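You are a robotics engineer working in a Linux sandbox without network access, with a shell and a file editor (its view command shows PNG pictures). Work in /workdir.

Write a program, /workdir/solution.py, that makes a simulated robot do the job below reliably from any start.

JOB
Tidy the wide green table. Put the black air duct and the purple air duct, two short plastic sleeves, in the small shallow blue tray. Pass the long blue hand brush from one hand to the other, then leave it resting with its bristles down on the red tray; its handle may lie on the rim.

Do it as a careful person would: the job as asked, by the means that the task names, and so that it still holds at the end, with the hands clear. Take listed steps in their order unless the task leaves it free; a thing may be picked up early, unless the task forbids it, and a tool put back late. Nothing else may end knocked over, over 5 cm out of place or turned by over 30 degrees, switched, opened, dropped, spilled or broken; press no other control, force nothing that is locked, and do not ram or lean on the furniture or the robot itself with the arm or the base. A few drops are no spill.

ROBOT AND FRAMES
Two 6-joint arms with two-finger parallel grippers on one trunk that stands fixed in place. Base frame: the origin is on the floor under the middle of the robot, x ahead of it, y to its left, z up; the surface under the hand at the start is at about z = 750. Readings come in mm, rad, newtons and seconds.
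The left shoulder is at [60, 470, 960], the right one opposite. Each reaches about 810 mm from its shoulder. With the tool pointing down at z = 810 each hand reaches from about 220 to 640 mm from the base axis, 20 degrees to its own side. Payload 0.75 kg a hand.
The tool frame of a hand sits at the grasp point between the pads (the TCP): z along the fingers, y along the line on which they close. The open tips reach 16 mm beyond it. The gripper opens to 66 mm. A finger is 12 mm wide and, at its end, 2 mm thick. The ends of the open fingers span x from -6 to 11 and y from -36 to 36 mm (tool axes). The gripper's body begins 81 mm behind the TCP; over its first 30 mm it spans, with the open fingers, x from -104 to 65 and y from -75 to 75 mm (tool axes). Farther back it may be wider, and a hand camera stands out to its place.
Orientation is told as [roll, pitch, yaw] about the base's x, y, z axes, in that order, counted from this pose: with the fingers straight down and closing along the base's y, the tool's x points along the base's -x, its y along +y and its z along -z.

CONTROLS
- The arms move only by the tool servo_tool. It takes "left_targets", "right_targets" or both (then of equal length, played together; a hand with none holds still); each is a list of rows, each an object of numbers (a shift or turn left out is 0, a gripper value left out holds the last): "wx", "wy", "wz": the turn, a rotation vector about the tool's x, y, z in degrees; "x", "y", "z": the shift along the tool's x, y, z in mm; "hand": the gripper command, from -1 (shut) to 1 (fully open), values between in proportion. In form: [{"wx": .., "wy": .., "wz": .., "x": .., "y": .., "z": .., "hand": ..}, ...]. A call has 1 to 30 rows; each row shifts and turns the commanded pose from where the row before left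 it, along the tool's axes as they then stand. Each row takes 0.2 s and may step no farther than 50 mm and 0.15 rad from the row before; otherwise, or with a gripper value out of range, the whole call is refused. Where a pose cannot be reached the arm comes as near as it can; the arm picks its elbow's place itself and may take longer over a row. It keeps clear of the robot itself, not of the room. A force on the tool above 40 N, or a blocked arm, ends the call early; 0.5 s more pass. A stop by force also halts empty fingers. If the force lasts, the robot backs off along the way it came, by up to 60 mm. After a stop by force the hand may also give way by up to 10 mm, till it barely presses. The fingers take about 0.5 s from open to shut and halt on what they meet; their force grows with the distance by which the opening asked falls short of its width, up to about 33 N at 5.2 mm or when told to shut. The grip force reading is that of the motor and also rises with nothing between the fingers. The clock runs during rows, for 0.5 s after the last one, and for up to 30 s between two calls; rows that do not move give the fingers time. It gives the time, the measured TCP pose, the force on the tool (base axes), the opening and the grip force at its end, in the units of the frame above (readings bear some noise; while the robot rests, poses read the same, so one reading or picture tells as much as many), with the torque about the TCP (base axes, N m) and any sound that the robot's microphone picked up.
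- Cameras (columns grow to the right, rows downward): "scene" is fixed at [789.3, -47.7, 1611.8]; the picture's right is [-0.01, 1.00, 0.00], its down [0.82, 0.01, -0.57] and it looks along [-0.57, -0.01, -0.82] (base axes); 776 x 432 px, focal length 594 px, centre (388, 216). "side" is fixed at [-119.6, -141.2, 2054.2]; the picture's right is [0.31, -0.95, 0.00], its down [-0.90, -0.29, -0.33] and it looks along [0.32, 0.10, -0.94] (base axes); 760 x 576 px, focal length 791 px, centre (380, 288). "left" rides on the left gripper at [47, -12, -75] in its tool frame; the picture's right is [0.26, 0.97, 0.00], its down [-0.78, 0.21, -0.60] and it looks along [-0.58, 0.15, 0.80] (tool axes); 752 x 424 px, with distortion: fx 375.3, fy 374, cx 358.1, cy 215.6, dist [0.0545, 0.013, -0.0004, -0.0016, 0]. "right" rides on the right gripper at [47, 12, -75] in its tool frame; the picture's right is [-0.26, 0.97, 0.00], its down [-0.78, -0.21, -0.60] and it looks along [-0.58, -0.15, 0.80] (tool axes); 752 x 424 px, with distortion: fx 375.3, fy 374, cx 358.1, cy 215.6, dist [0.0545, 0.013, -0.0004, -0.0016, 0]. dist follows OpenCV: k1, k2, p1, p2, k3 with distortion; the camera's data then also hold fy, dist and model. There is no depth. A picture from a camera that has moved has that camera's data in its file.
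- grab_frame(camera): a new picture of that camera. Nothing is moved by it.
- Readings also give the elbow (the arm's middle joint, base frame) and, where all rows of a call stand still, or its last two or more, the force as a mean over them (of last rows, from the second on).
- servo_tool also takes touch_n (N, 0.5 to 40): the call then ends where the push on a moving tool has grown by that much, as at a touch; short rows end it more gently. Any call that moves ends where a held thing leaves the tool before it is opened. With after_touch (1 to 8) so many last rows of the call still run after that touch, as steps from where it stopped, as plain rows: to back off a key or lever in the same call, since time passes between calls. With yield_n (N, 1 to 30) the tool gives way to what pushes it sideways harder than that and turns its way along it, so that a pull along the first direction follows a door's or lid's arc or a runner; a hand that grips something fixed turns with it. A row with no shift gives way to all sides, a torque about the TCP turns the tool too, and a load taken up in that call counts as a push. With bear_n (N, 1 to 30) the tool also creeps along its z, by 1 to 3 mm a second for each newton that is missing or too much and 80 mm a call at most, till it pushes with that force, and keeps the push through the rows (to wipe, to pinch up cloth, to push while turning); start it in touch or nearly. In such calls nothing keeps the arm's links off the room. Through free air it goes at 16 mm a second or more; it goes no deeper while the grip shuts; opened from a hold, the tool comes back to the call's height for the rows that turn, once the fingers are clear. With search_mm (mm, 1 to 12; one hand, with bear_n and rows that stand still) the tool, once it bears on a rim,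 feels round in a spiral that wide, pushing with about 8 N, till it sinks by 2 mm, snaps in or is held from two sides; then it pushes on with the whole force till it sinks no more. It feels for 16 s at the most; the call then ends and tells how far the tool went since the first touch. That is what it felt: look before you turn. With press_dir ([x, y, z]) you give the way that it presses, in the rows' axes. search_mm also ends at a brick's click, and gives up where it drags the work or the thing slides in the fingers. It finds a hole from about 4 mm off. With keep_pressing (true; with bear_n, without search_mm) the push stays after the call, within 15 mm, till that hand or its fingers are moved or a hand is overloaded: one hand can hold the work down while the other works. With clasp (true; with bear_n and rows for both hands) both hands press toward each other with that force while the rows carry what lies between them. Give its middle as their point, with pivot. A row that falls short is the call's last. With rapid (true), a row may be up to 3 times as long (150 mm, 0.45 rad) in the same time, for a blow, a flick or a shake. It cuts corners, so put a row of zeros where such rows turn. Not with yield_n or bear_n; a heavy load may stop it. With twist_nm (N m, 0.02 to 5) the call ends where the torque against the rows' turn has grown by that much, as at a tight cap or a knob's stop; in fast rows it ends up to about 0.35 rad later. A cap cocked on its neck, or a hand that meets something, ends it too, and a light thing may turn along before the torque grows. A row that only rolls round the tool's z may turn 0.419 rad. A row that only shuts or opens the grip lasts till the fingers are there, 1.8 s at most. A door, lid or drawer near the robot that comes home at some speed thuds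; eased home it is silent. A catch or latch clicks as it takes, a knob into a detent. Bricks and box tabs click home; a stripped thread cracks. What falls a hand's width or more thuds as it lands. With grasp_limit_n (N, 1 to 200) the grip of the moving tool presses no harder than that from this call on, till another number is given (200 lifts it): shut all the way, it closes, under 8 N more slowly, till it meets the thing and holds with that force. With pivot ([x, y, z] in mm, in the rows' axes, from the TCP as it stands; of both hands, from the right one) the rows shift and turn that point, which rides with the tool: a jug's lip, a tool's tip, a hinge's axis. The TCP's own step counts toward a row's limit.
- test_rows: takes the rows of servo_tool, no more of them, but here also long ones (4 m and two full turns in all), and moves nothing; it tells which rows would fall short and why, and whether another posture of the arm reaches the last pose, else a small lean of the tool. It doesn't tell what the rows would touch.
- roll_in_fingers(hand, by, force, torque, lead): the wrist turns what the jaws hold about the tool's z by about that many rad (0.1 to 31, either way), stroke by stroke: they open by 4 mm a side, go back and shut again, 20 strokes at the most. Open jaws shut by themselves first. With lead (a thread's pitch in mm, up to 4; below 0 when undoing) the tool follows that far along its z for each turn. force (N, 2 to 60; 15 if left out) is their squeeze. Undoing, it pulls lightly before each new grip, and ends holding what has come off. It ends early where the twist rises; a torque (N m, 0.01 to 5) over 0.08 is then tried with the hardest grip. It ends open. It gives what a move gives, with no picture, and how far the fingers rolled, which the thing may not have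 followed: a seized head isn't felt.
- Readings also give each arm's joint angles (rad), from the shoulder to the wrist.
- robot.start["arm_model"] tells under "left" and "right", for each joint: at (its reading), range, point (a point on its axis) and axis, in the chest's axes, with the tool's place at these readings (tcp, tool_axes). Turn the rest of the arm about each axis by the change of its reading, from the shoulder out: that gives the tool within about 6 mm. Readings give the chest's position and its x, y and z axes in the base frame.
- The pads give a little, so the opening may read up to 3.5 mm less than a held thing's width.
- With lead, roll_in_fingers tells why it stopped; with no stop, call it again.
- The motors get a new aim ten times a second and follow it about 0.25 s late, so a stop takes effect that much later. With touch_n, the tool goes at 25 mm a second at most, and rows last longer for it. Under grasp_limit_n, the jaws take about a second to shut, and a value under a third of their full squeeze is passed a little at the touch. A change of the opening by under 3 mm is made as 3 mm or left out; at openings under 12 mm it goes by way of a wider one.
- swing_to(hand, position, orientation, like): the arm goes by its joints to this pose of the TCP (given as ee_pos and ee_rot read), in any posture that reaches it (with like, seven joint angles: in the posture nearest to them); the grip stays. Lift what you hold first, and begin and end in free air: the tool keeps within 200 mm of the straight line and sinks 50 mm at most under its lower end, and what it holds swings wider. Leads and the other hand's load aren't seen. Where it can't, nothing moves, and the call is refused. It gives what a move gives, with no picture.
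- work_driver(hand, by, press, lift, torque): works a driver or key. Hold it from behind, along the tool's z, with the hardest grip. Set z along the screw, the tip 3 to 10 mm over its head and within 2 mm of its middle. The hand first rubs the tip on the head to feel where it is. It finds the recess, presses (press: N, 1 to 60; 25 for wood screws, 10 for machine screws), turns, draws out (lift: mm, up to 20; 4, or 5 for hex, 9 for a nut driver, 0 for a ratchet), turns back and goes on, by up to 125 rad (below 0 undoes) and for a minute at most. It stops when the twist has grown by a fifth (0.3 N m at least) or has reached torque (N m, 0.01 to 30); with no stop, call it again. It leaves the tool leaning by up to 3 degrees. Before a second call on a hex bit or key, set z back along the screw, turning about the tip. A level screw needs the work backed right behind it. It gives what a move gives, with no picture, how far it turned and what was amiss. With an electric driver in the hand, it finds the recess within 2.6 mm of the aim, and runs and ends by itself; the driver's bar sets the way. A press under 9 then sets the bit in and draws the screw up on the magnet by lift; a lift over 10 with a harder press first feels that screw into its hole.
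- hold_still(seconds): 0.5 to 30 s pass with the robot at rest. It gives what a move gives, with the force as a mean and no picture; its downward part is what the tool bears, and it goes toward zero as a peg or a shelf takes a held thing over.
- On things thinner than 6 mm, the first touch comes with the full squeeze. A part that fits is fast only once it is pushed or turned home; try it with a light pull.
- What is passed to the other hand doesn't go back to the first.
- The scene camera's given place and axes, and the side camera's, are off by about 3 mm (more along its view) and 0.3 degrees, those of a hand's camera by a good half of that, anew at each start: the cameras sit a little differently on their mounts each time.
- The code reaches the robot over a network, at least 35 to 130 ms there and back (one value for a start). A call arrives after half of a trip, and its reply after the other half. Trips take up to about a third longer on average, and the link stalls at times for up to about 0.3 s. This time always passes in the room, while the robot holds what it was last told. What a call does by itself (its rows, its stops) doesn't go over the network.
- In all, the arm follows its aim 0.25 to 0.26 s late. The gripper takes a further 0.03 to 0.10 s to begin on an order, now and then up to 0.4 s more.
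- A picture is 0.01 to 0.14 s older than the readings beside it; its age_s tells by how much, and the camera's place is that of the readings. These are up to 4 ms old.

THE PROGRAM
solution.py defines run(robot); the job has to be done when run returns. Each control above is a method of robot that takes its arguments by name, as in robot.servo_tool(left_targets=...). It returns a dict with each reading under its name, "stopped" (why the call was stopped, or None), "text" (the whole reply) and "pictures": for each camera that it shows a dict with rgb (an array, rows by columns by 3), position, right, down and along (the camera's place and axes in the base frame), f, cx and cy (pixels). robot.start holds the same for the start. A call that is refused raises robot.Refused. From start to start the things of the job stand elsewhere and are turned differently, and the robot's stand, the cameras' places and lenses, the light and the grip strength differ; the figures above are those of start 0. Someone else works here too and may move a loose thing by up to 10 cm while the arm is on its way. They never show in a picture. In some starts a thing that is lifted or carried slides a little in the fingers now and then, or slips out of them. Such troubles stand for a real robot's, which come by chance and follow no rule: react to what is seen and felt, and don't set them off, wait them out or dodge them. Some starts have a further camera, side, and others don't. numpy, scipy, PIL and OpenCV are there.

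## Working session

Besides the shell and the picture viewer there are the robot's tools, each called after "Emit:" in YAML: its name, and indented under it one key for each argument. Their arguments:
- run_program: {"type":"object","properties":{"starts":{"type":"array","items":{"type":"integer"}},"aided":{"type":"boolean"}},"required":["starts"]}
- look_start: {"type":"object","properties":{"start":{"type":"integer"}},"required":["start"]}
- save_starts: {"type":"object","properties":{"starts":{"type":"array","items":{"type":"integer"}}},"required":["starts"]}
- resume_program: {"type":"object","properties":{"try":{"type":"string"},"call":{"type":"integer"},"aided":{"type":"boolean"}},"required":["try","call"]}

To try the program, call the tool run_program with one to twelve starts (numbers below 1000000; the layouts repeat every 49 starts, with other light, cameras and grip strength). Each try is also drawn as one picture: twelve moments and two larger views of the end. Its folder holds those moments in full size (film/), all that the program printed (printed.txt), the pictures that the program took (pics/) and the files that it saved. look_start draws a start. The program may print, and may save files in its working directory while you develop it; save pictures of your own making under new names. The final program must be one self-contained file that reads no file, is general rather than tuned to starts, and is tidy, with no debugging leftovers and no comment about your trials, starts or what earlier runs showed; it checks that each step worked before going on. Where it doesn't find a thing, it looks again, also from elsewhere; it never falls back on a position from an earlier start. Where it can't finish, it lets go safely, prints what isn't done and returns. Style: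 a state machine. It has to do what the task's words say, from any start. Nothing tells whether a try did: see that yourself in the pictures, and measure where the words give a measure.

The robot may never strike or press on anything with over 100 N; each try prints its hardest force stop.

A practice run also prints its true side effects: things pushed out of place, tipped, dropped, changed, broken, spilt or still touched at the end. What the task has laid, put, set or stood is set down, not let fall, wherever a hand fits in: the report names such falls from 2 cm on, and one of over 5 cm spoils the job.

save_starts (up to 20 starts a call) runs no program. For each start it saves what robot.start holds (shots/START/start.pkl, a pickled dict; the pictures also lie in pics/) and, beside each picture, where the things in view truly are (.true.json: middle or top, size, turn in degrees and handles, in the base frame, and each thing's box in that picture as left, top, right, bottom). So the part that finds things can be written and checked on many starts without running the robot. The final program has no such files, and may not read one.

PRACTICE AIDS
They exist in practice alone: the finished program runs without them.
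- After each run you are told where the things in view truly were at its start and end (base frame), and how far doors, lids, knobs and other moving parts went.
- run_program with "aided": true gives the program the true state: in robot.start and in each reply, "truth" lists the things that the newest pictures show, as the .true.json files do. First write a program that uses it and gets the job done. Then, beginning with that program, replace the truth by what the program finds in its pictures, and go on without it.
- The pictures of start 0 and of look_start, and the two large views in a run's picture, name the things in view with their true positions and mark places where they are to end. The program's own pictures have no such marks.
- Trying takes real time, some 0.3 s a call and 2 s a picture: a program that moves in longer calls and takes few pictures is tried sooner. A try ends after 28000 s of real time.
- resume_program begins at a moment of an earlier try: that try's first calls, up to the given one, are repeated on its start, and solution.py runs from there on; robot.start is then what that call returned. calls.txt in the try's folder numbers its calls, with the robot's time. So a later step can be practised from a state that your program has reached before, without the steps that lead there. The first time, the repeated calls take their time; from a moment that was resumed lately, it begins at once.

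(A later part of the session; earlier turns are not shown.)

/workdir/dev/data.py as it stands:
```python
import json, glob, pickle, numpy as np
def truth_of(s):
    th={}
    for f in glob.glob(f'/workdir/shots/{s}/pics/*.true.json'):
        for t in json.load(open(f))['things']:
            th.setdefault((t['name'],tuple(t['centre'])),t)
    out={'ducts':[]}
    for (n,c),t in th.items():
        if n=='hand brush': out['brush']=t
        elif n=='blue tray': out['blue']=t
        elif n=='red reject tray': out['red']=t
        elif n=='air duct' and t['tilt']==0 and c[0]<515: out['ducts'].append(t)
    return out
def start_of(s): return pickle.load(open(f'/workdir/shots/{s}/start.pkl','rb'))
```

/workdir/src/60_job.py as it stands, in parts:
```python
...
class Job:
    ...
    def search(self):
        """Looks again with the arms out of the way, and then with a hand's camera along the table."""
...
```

View /workdir/runs/027_start2833/film.png

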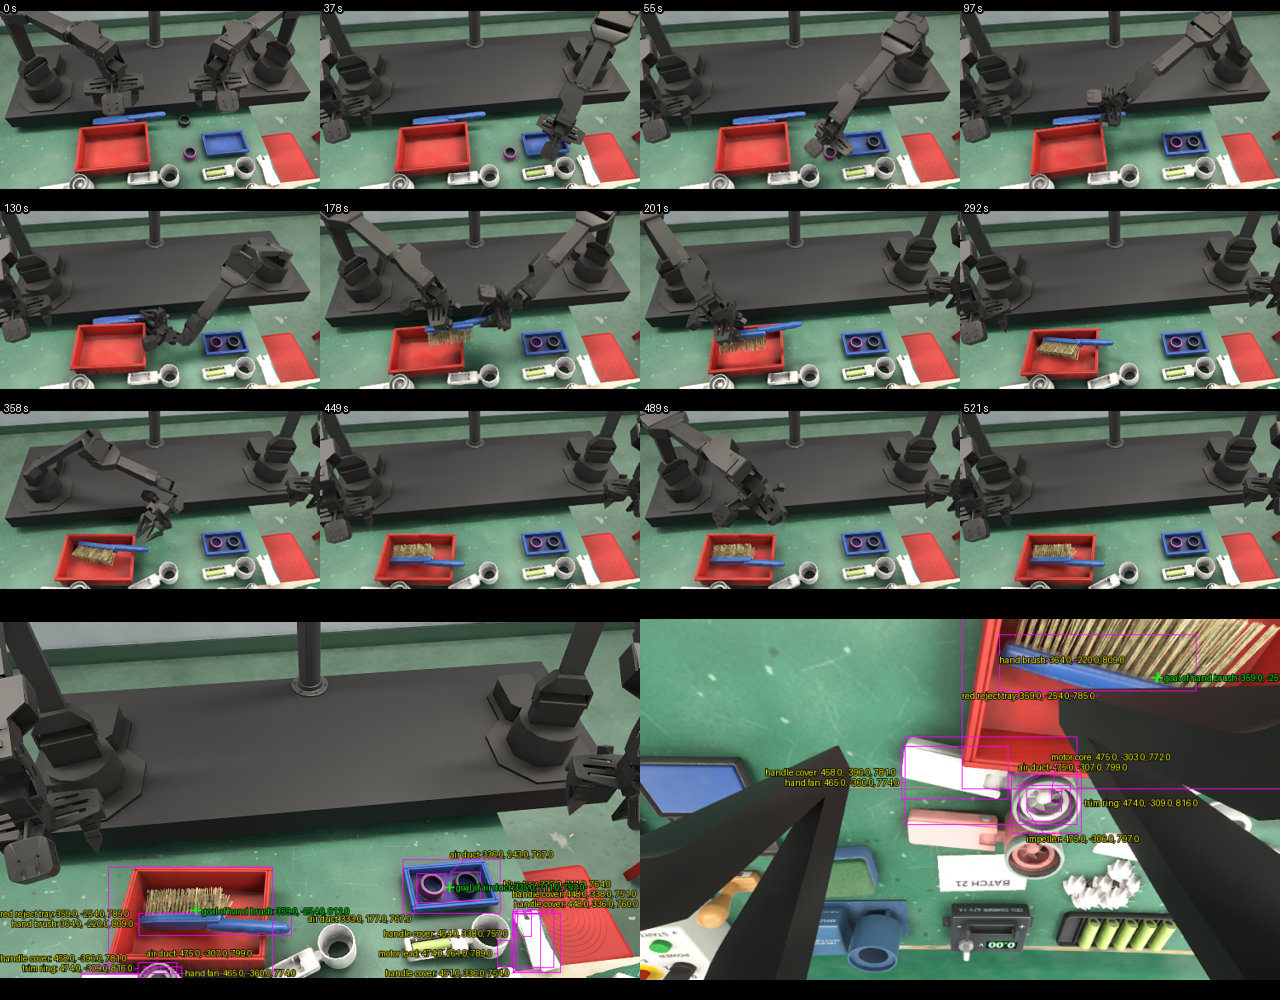

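```bash
cd /workdir; for f in runs/0{1[5-9],2}*_start*/log.txt; do python3 - $f <<'EOF'
import sys,re
L=open(sys.argv[1]).read().splitlines()
for i,l in enumerate(L):
    m=re.search(r'== (present|shift|lay) brush (\w+) (\d+r\d+[NF](r-?\d+)?) open (\S+) (\S+)',l)
    if m and int(m[3].split('r')[0])>30:
        o=m[5] if m[2]=='left' else m[6]
        t=[re.search(r'brue\S*\(p(-?\d+)t(\d+)\)',x) for x in L[i:i+14]]; t=[(x[1],x[2]) for x in t if x][:2]
        print(sys.argv[1][5:-8],m[1],m[2],m[3],o,t,end=' | ')
EOF
done; echo; export OMP_NUM_THREADS=1 OPENBLAS_NUM_THREADS=1; (python3 dev/dry.py "range(0,49,2)" -a > /tmp/d0.txt & python3 dev/dry.py "range(1,49,2)" -a > /tmp/d1.txt; wait); cat /tmp/d0.txt /tmp/d1.txt | sort -n | sed 's/D D appr pick//; s/ take//' | cut -d' ' -f2,4-
```

```text
016_start32 present right 41r30Nr-30 28.0 [('10', '32'), ('10', '32')] | 016_start40 present left 49r38Nr15 21.9 [('4', '15'), ('5', '15')] | 016_start5 present left 55r43Nr-15 21.6 [('4', '14'), ('4', '14')] | 016_start9 present left 49r38Nr15 21.7 [('2', '15'), ('2', '15')] | 017_start22 lay left 55r43N 21.6 [('6', '6'), ('6', '6')] | 017_start4 lay left 55r43N 21.6 [('6', '6'), ('6', '6')] | 018_start149 lay left 55r43N 21.4 [('8', '8'), ('8', '8')] | 018_start251 present left 41r30Nr-30 28.1 [('14', '14'), ('14', '14')] | 018_start301 present left 41r30N 21.6 [('0', '0'), ('0', '0')] | 018_start452 lay left 55r43N 21.6 [('4', '4'), ('4', '4')] | 018_start49 present left 41r30Nr-15 21.6 [('2', '2'), ('2', '2')] | 018_start503 present left 49r38N 21.6 [('1', '1'), ('1', '1')] | 018_start553 present left 41r30Nr-15 21.9 [('11', '11'), ('11', '11')] | 018_start603 lay left 55r43N 21.3 [('7', '7'), ('8', '7')] | 019_start16 present left 49r38N 21.7 [('0', '0'), ('0', '0')] | 019_start17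 lay left 55r43N 21.5 [('7', '7'), ('7', '7')] | 019_start18 present left 41r30N 21.4 [('2', '82'), ('2', '82')] | 019_start18 present left 58r43Nr-88 21.4 [('2', '10'), ('2', '10')] | 019_start19 lay left 55r43N 21.5 [('6', '6'), ('6', '6')] | 019_start19 lay left 55r43N 21.5 [('4', '4'), ('4', '4')] | 021_start1004 present left 49r38Nr15 21.9 [('3', '4'), ('4', '4')] | 021_start1054 present left 41r30N 21.6 [('0', '1'), ('0', '1')] | 021_start1104 present left 55r43Nr15 21.6 [('20', '20'), ('20', '20')] | 021_start1154 lay left 55r43N 21.4 [('10', '11'), ('10', '11')] | 021_start18 present left 41r30Nr-15 21.8 [('3', '4'), ('3', '4')] | 021_start649 present left 55r43N 21.8 [('6', '6'), ('6', '6')] | 021_start702 present left 49r38N 21.5 [('4', '4'), ('5', '4')] | 021_start903 present left 41r30Nr-30 28.4 [('14', '14'), ('14', '14')] | 021_start954 present left 49r38N 21.4 [('1', '0'), ('1', '0')] | 022_start1254 lay left 49r38N 21.6 [('6', '7'), ('6', '7')] | 022_start1354 lay left 55r43N 21.6 [('12', '12'), ('12', '12')] | 022_start1405 present left 41r30Nr-15 21.7 [('6', '6'), ('7', '6')] | 022_start1605 present left 49r38N 21.6 [('0', '0'), ('-1', '0')] | 022_start1656 present left 55r43N 21.6 [('0', '1'), ('0', '0')] | 022_start1707 present left 41r30Nr30 28.0 [('13', '13'), ('13', '13')] | 022_start803 present left 55r43Nr-15 21.7 [('3', '3'), ('2', '3')] | 023_start16 present left 49r38N 21.7 [('3', '78'), ('3', '78')] | 023_start18 present left 49r38N 21.4 [('-22', '124'), ('-22', '124')] | 023_start23 present left 41r30N 21.5 [('-16', '90'), ('-16', '90')] | 023_start27 present right 55r43N 35.4 [('-13', '13'), ('-13', '13')] | 023_start27 lay left 55r43N 21.6 [('1', '90'), ('1', '90')] | 027_start1455 present left 55r43Nr15 21.6 [('1', '1'), ('1', '1')] | 027_start2783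 present left 55r43N 21.4 [('2', '2'), ('2', '2')] | 027_start2833 present left 55r43Nr30 28.1 [('1', '31'), ('1', '31')] | 
L0 14s  CLEAR[-15,0,15] pres(l41r30Nr-15) lay(r-56f30F) {}
L1 18s  pres(r-14r11F) lay(l-97f40F) {}
L2 10s  pres(r-56f10F) lay(l55r43N) {}
L3 29s  pres(r6r11F) lay(l-97f40F) {}
L4 8s  pres(r-56f10F) lay(l55r43N) {}
L5 10s  pres(l55r43Nr-15) lay(r-56f10F) {}
L6 9s  pres(l55r43N) lay(r-56f10F) {}
L7 8s  pres(l49r38N) lay(r-56f20F) {}
L8 16s  pres(l-113f60N) lay(r-14r22F) {}
L9 9s  pres(l49r38Nr15) lay(r-56f20F) {}
L10 18s  pres(l-76f30F) lay(r6r22F) {}
L11 14s  pres(r-56f10F) lay(l55r43N) {}
L12 11s  pres(l55r43N) lay(r-56f10F) {}
L13 9s  pres(l55r43N) lay(r-56f20F) {}
L14 22s  pres(l41r30Nr-15) lay(r-56f30F) {}
L15 27s  pres(r-76f10F) lay(l49r38N) {}
L16 7s  pres(l49r38N) lay(r-56f20F) {}
L17 16s  pres(r-56f10F) lay(l55r43N) {}
L18 7s  pres(l49r38N) lay(r-56f20F) {}
L19 6s  pres(l55r43Nr-15) lay(r-56f10F) {}
L20 13s  pres(l6r22F) lay(r-77f40F) {}
L21 8s  pres(l55r43N) lay(r-56f10F) {}
L22 12s  pres(r-36r0N) lay(l55r43N) {}
L23 8s  pres(l41r30N) lay(r-56f30F) {}
L24 15s  pres(l41r30Nr15) lay(r-56f30F) {}
L25 25s  CLEAR[-21,21,30] pres(l41r30Nr-15) lay(r-56f30F) {}
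L26 9s  pres(l55r43Nr15) lay(r-56f10F) {}
L27 13s  pres(r-56f10F) lay(l55r43N) {}
L28 13s  pres(l-77f40F) lay(r6r22F) {}
L29 22s  pres(r-96f10F) lay(l49r38N) {}
L30 14s  pres(l6r22F) lay(r-77f40F) {}
L31 12s  pres(l55r43N) lay(r-56f10F) {}
L32 83s  CLEAR[22,0,45] shif(r41r30Nr-30) appr pick pres(r-56f0F) lay(l55r43N) {'pick:platform': 0}
L33 13s  pres(l55r43N) lay(r-56f10F) {}
L34 16s  pres(l55r43Nr15) lay(r-56f10F) {}
L35 20s  pres(l49r38Nr15) lay(r-56f20F) {}
L36 19s  pres(r6r11F) lay(l-97f40F) {}
L37 19s  pres(r-14r11F) lay(l-97f40F) {}
L38 69s  shif(r-15r11N) appr pick pres(l-76f50N) lay(r-14r22F) {}
L39 9s  pres(l55r43N) lay(r-56f10F) {}
L40 20s  pres(l41r30Nr15) CLEAR[0,0,60] lay(r-56f30F) {'pick:hand-red t': -4, 'pick:platform': 0, 'pres:platform': 1}
L41 28s  pres(r-96f10F) lay(l49r38N) {}
L42 12s  pres(l-97f40F) lay(r-14r22F) {}
L43 16s  pres(l6r22F) lay(r-77f40F) {}
L44 11s  pres(r-56f10F) lay(l55r43N) {}
L45 26s  CLEAR[-21,-21,15] pres(l41r30Nr-15) lay(r-56f30F) {}
L46 14s  pres(l6r22F) lay(r-77f40F) {}
L47 23s  pres(r6r11F) lay(l-97f40F) {}
L48 11s  pres(l49r38N) lay(r-56f20F) {}
```

```bash
cd /workdir; for r in 022_start1707 021_start903 016_start32; do grep -B9 -A9 -m1 "== present" runs/$r/log.txt | grep -v "== choose" | sed -E 's/ (pure|blake|blue)\[[^ ]*//g' | cut -c1-170; echo; done; grep -n "tilt" /tmp/src_ctx5/50_plans.py
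```

```text
[ 66  68.5] plans left:14.4 41r30Nr30;
[ 66  68.5] plans right:inf None;
[ 66  68.5] route left room 40 from [346,341,883] to [243,14,878] 9
[ 68  79.7] pic 29  l[244,19,871]sk[4,-1,-3][-0,-3,-4] rede[8,-4,-0]83/91 brue[7,-6,-0]p0r-0(p0t0)130/131
[ 68  79.7] == pick brush left 41r30Nr30 open 57.0 66.0
[ 71  82.5] pic 30  l[235,-41,841]sk[4,-2,-6][-1,-3,-4] rede[8,-3,-0]48/57 brue[7,-6,-0]p0r-0(p0t0)115/117
[ 73  83.9] pic 31  l[228,-48,832]sk[4,-2,-5][-1,-3,-4] rede[8,-3,-0]43/51 brue[7,-6,-0]p0r-0(p0t0)112/115
[ 75  85.6] pic 32  l[219,-61,812]sk[4,-2,-6][-1,-3,-4] rede[8,-4,-0]36/36 brue[7,-6,-0]p0r-0(p0t0)99/102
[ 77  88.0] == present brush left 41r30Nr30 open 28.0 66.0
[ 77  88.0] pic 33 scene rede[8,-4,-0]163/180
[ 77  88.0] pic 34 side rede[7,-3,-0]154/154
[ 79  88.0] route left room 32 from [218,-59,950] to [349,36,950] 7
[ 83  95.4] pic 35 suspect l[346,36,910]sk[4,-2,-6][-1,-3,-4] rede[8,-3,-0]16/31?
[ 83  95.4] pic 36 scene rede[8,-4,-0]163/180
[ 83  95.4] pic 37 side rede[8,-3,-0]126/126
[ 85  95.4] SLID brush [-0,2,-3] [-0,10,0]
[ 85  95.4] pic 38  l[346,36,910]sk[4,-2,-6][-1,-3,-4] rede[8,-3,-0]16/31? brue[6,-3,1]p11r0(p13t13)23/24
[ 85  95.4] pic 39 scene rede[8,-3,-0]139/180

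[ 59  64.7] plans left:24.3 41r30Nr-30;
[ 59  64.7] plans right:inf None;
[ 59  64.7] route left room 32 from [300,241,881] to [275,-79,878] 17
[ 62  74.5] pic 25  l[268,-81,876]sk[-5,-6,0][-1,-1,-4] rede[3,1,-0]65/66 brue[5,4,-0]p-0r-0(p0t0)131/131
[ 62  74.5] == pick brush left 41r30Nr-30 open 55.8 66.0
[ 65  77.4] pic 26  l[298,-123,842]sk[-4,-8,0][-1,-2,-4] rede[3,1,-0]48/48 brue[5,5,-0]p-0r-0(p0t0)82/83
[ 67  78.8] pic 27  l[302,-135,832]sk[-5,-9,1][-1,-2,-4] rede[3,1,-0]45/45 brue[5,5,-0]p-0r-0(p0t0)74/77
[ 69  80.4] pic 28  l[313,-143,814]sk[-6,-8,3][-1,-2,-4] rede[3,2,-0]37/37 brue[5,5,-0]p-0r-0(p0t0)61/70
[ 71  83.1] == present brush left 41r30Nr-30 open 28.4 66.0
[ 73  83.1] pic 29 scene rede[3,2,-0]145/155
[ 73  83.1] pic 30 side rede[3,2,-0]174/178
[ 73  83.1] route left room 33 from [314,-140,950] to [393,-17,950] 7
[ 77  90.8] pic 31  l[401,-15,915]sk[1,-6,2][-0,-3,-2] rede[-1,0,-0]27/36 brue[3,7,1]p14r-1(p14t14)14/25?
[ 79  90.8] SLID brush [1,-0,3] [0,13,-0]
[ 79  90.8] pic 32 held brue[2,4,-2]p12r-2(p14t14)99/99
[ 79  90.8] pic 33 scene rede[-0,1,-0]128/155
[ 79  90.8] pic 34 side rede[-0,0,-0]138/153
[ 79  90.8] == take_over brush left -56f30F open 21.6 66.0

[ 56  71.6] plans right:37.0 41r30Nr-30;
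[ 56  71.6] route left room 40 from [301,224,872] to [340,400,980] 10
[ 57  89.8] route right room 35 from [339,-399,981] to [251,-368,887] 9
[ 59  92.9] pic 22  r[251,-368,887]sk[1,-3,0][2,-2,3] rede[1,-2,0]62/65 brue[-1,-3,0]p-0r0(p0t0)112/114
[ 59  92.9] == pick brush right 41r30Nr-30 open 56.7 66.1
[ 62  96.1] pic 23  r[226,-336,844]sk[1,-4,-0][2,-2,3] rede[0,-1,0]27/29 brue[-1,-3,-0]p-0r0(p0t0)116/117
[ 64  98.0] pic 24  r[219,-330,831]sk[1,-5,-0][2,-2,3] rede[0,-1,0]27/28 brue[-1,-4,-0]p-0r0(p0t0)116/116
[ 66 100.3] pic 25  r[211,-318,812]sk[1,-6,-1][2,-2,3] rede[0,-2,0]18/18 brue[-1,-3,-0]p0r0(p0t0)103/103
[ 68 103.0] == present brush right 41r30Nr-30 open 56.7 28.0
[ 68 103.0] route right room 19 from [211,-317,926] to [343,-144,926] 10
[ 72 113.0] pic 26  r[343,-145,907]sk[1,-6,-1][2,-2,3] rede[0,-1,0]7/14? brue[14,1,0]p8r-1(p10t32)19/28
[ 74 113.0] pic 27 held
[ 74 113.0] pic 28 scene rede[1,-1,0]125/141
[ 74 113.0] pic 29 side rede[0,-2,0]82/84
[ 74 113.0] == take_over brush right -97f40F open 56.7 21.3
[ 74 113.0] route left room 40 from [339,403,976] to [332,27,992] 14
[ 76 117.9] pic 30  l[334,27,996]sk[-2,-4,1][-0,0,0] rede[1,-1,0]31/42 brue[7,-2,-4]p10r-1(p10t32)84/84
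[ 78 120.2] pic 31  l[320,19,899]sk[-2,-4,1][-0,0,0] rede[1,-1,0]7/7? brue[7,-2,-5]p10r-1(p10t33)49/49

64:    for (x, lean), tilt in product(((40, 30), (48, 38), (54, 43)), (0, -15, 15, -30, 30, -45, 45, -72, 72, -88, 88)):
65:        square = 90 * round(tilt / 100)
67:        grips.append(Grip(handle_axis(x), axes, 8.0 if square else 13.0, NECK_WIDTH, 4 + abs(tilt) / 5, 0.16, "rear",
68:                          math.radians(tilt - square)))
```

```bash
cd /workdir; sed -n '/^\[156 248.0\] == survey/,$p' runs/027_start2833/log.txt | grep -v "== choose" | sed -E 's/ (pure|blake|blue)\[[^ ]*//g' | grep -v " scene \| side \|route" | cut -c1-150 | head -60
```

```text
[156 248.0] == survey brush right 41r30Nr45 open 50.1 65.9
[158 248.0] == approach brush right 41r30Nr45 open 50.1 65.9
[158 248.0] plans right:47.2 41r30Nr30;
[158 248.0] plans right:inf None;
[160 267.9] pic 66  r[238,-48,895]sk[-0,-1,-2][0,3,1] rede[5,0,0]96/106 brue[11,-8,-5]p17r-90(p1t86)95/124
[160 267.9] == pick brush right 41r30Nr30 open 50.1 65.9
[162 269.7] TRAY red reject tray [4,-7,0]
[163 271.5] pic 67  r[282,-120,848]sk[-4,-1,-3][0,3,1] rede[2,7,0]50/66 brue[12,-8,-5]p18r-91(p1t86)80/118
[164 271.5] TRAY red reject tray [11,-13,0]
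[164 273.6] lag right [-16,30,14,23,-12,-11] [-16,30,14,8,-12,-8] [-1,1,1,-1,-1,1]
[165 274.6] lag right [-25,58,14,12,-18,-11] [-25,30,14,12,-18,-11] [-1,1,1,1,-1,-1]
[166 275.9] STOP servo_tool stopped in row 2 (right hand): the force on the tool passed its limit at 40 N (the readings are from after the stop); the 
[166 275.9] == recover brush right 41r30Nr30 open 50.1 44.2
[172 291.7] lag right [12,-24,2,-20,4,25] [8,-24,2,-8,4,25] [-1,-1,1,1,-1,1]
[172 291.7] == survey brush right 41r30Nr30 open 50.1 51.2
[174 291.7] == approach brush right 41r30Nr30 open 50.1 51.2
[174 291.7] plans right:44.7 55r43Nr15;
[174 291.7] plans right:inf None;
[178 310.6] pic 70  r[316,-87,846]sk[-2,-2,-7][0,3,1] rede[5,-0,0]76/76 brue[14,-15,-6]p17r-92(p1t86)76/117
[178 310.6] == pick brush right 55r43Nr15 open 50.1 51.2
[183 315.6] lag right [-26,43,0,33,-22,-3] [-26,30,0,30,-22,-3] [-1,1,1,1,-1,1]
[184 315.6] pic 71  r[309,-117,844]sk[-3,-2,-7][0,3,1] rede[5,1,0]65/65 brue[14,-13,-6]p17r-92(p1t86)86/109
[185 317.1] lag right [-59,32,45,42,-71,16] [-45,30,30,30,-45,16] [-1,1,1,1,-1,1]
[186 317.9] lag right [-78,31,75,44,-95,35] [-45,30,30,30,-45,30] [-1,1,1,1,-1,1]
[187 318.8] lag right [-78,31,74,44,-95,49] [-45,30,30,30,-45,30] [-1,1,1,1,-1,1]
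[188 319.6] lag right [-78,32,71,45,-92,48] [-45,30,30,30,-45,30] [-1,1,1,1,-1,1]
[189 319.6] pic 72  r[310,-117,843]sk[-4,-2,-8][0,3,1] rede[5,1,0]64/64 brue[14,-11,-5]p17r-92(p1t86)90/113
[190 319.6] TRAY red reject tray [21,-25,0]
[190 322.1] lag right [-45,21,30,11,-48,35] [-45,8,30,8,-45,30] [-1,-1,1,-1,-1,1]
[191 323.6] STOP servo_tool stopped in row 3 (right hand): the force on the tool passed its limit at 40 N (the readings are from after the stop); the 
[191 323.6] == recover brush right 55r43Nr15 open 50.1 43.3
[194 326.2] TRAY red reject tray [-5,12,0]
[197 338.3] == survey brush right 55r43Nr15 open 50.1 51.0
[199 338.3] == approach brush right 55r43Nr15 open 50.1 51.0
[199 338.3] plans right:45.1 49r38Nr15;
[199 338.3] plans right:inf None;
[203 359.5] pic 75  r[346,-96,853]sk[-3,-2,-7][0,3,1] rede[4,0,-0]86/86 brue[15,-18,3]p19r-87(p5t56)23/114?
[203 359.5] == survey brush right 49r38Nr15 open 50.1 51.0
[205 359.5] == approach brush right 49r38Nr15 open 50.1 51.0
[205 359.5] plans right:58.4 43r30Nr-72;
[205 359.5] plans right:inf None;
[211 394.0] pic 78  r[432,-211,890]sk[0,1,-3][2,1,2] rede[4,-1,-0]59/59 brue[-1,-1,-3]p14r104(p-1t90)52/94?
[211 394.0] == survey brush right 43r30Nr-72 open 50.1 51.0
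[213 394.0] == search brush right 43r30Nr-72 open 50.1 51.0
[219 416.8] pic 83  l[362,109,1056]sk[-1,1,-1][2,-2,-2]
[223 429.4] pic 84  r[370,-116,1044]sk[3,-1,-2][2,0,2] rede[3,0,-0]129/139
[227 444.1] pic 85  l[371,276,1036]sk[-4,1,2][2,-1,-2] rede[3,0,-0]0/1? brue[-5,367,-15]p-0r0(p-1t90)38/64
[227 444.1] == approach brush right 43r30Nr-72 open 65.9 65.9
[227 444.1] plans right:10.8 49r38N;
[230 452.5] pic 86  r[355,31,884]sk[5,5,1][2,-1,1] brue[-10,369,-15]p1r1(p-1t90)26/112?
[230 452.5] == survey brush right 49r38N open 65.9 65.9
[232 452.5] == search brush right 49r38N open 65.9 65.9
[238 477.2] pic 91  l[369,108,1041]sk[-0,-1,-0][2,-2,-2]
[239 484.2] lag left [23,-32,4,-23,9,19] [8,-29,4,-23,8,8] [-1,-1,1,-1,-1,-1]
[242 489.3] pic 92  r[364,-111,1048]sk[3,1,-2][2,-0,1] rede[4,2,-0]137/146
[246 503.8] pic 93  l[372,270,1036]sk[-4,-1,2][2,-1,-2] rede[4,1,-0]2/2?
[247 509.3] lag left [1,-20,4,-21,-1,17] [1,-20,4,-8,-1,17] [-1,-1,1,1,-1,1]
[250 512.4] pic 94  r[377,-274,1034]sk[3,3,-5][2,-0,2] rede[4,2,-0]73/77
[250 512.4] == check brush right 49r38N open 65.9 65.9
[251 520.2] lag right [17,-9,-5,-25,-0,30] [8,-9,-5,-8,-0,30] [-1,-1,1,1,-1,1]
```

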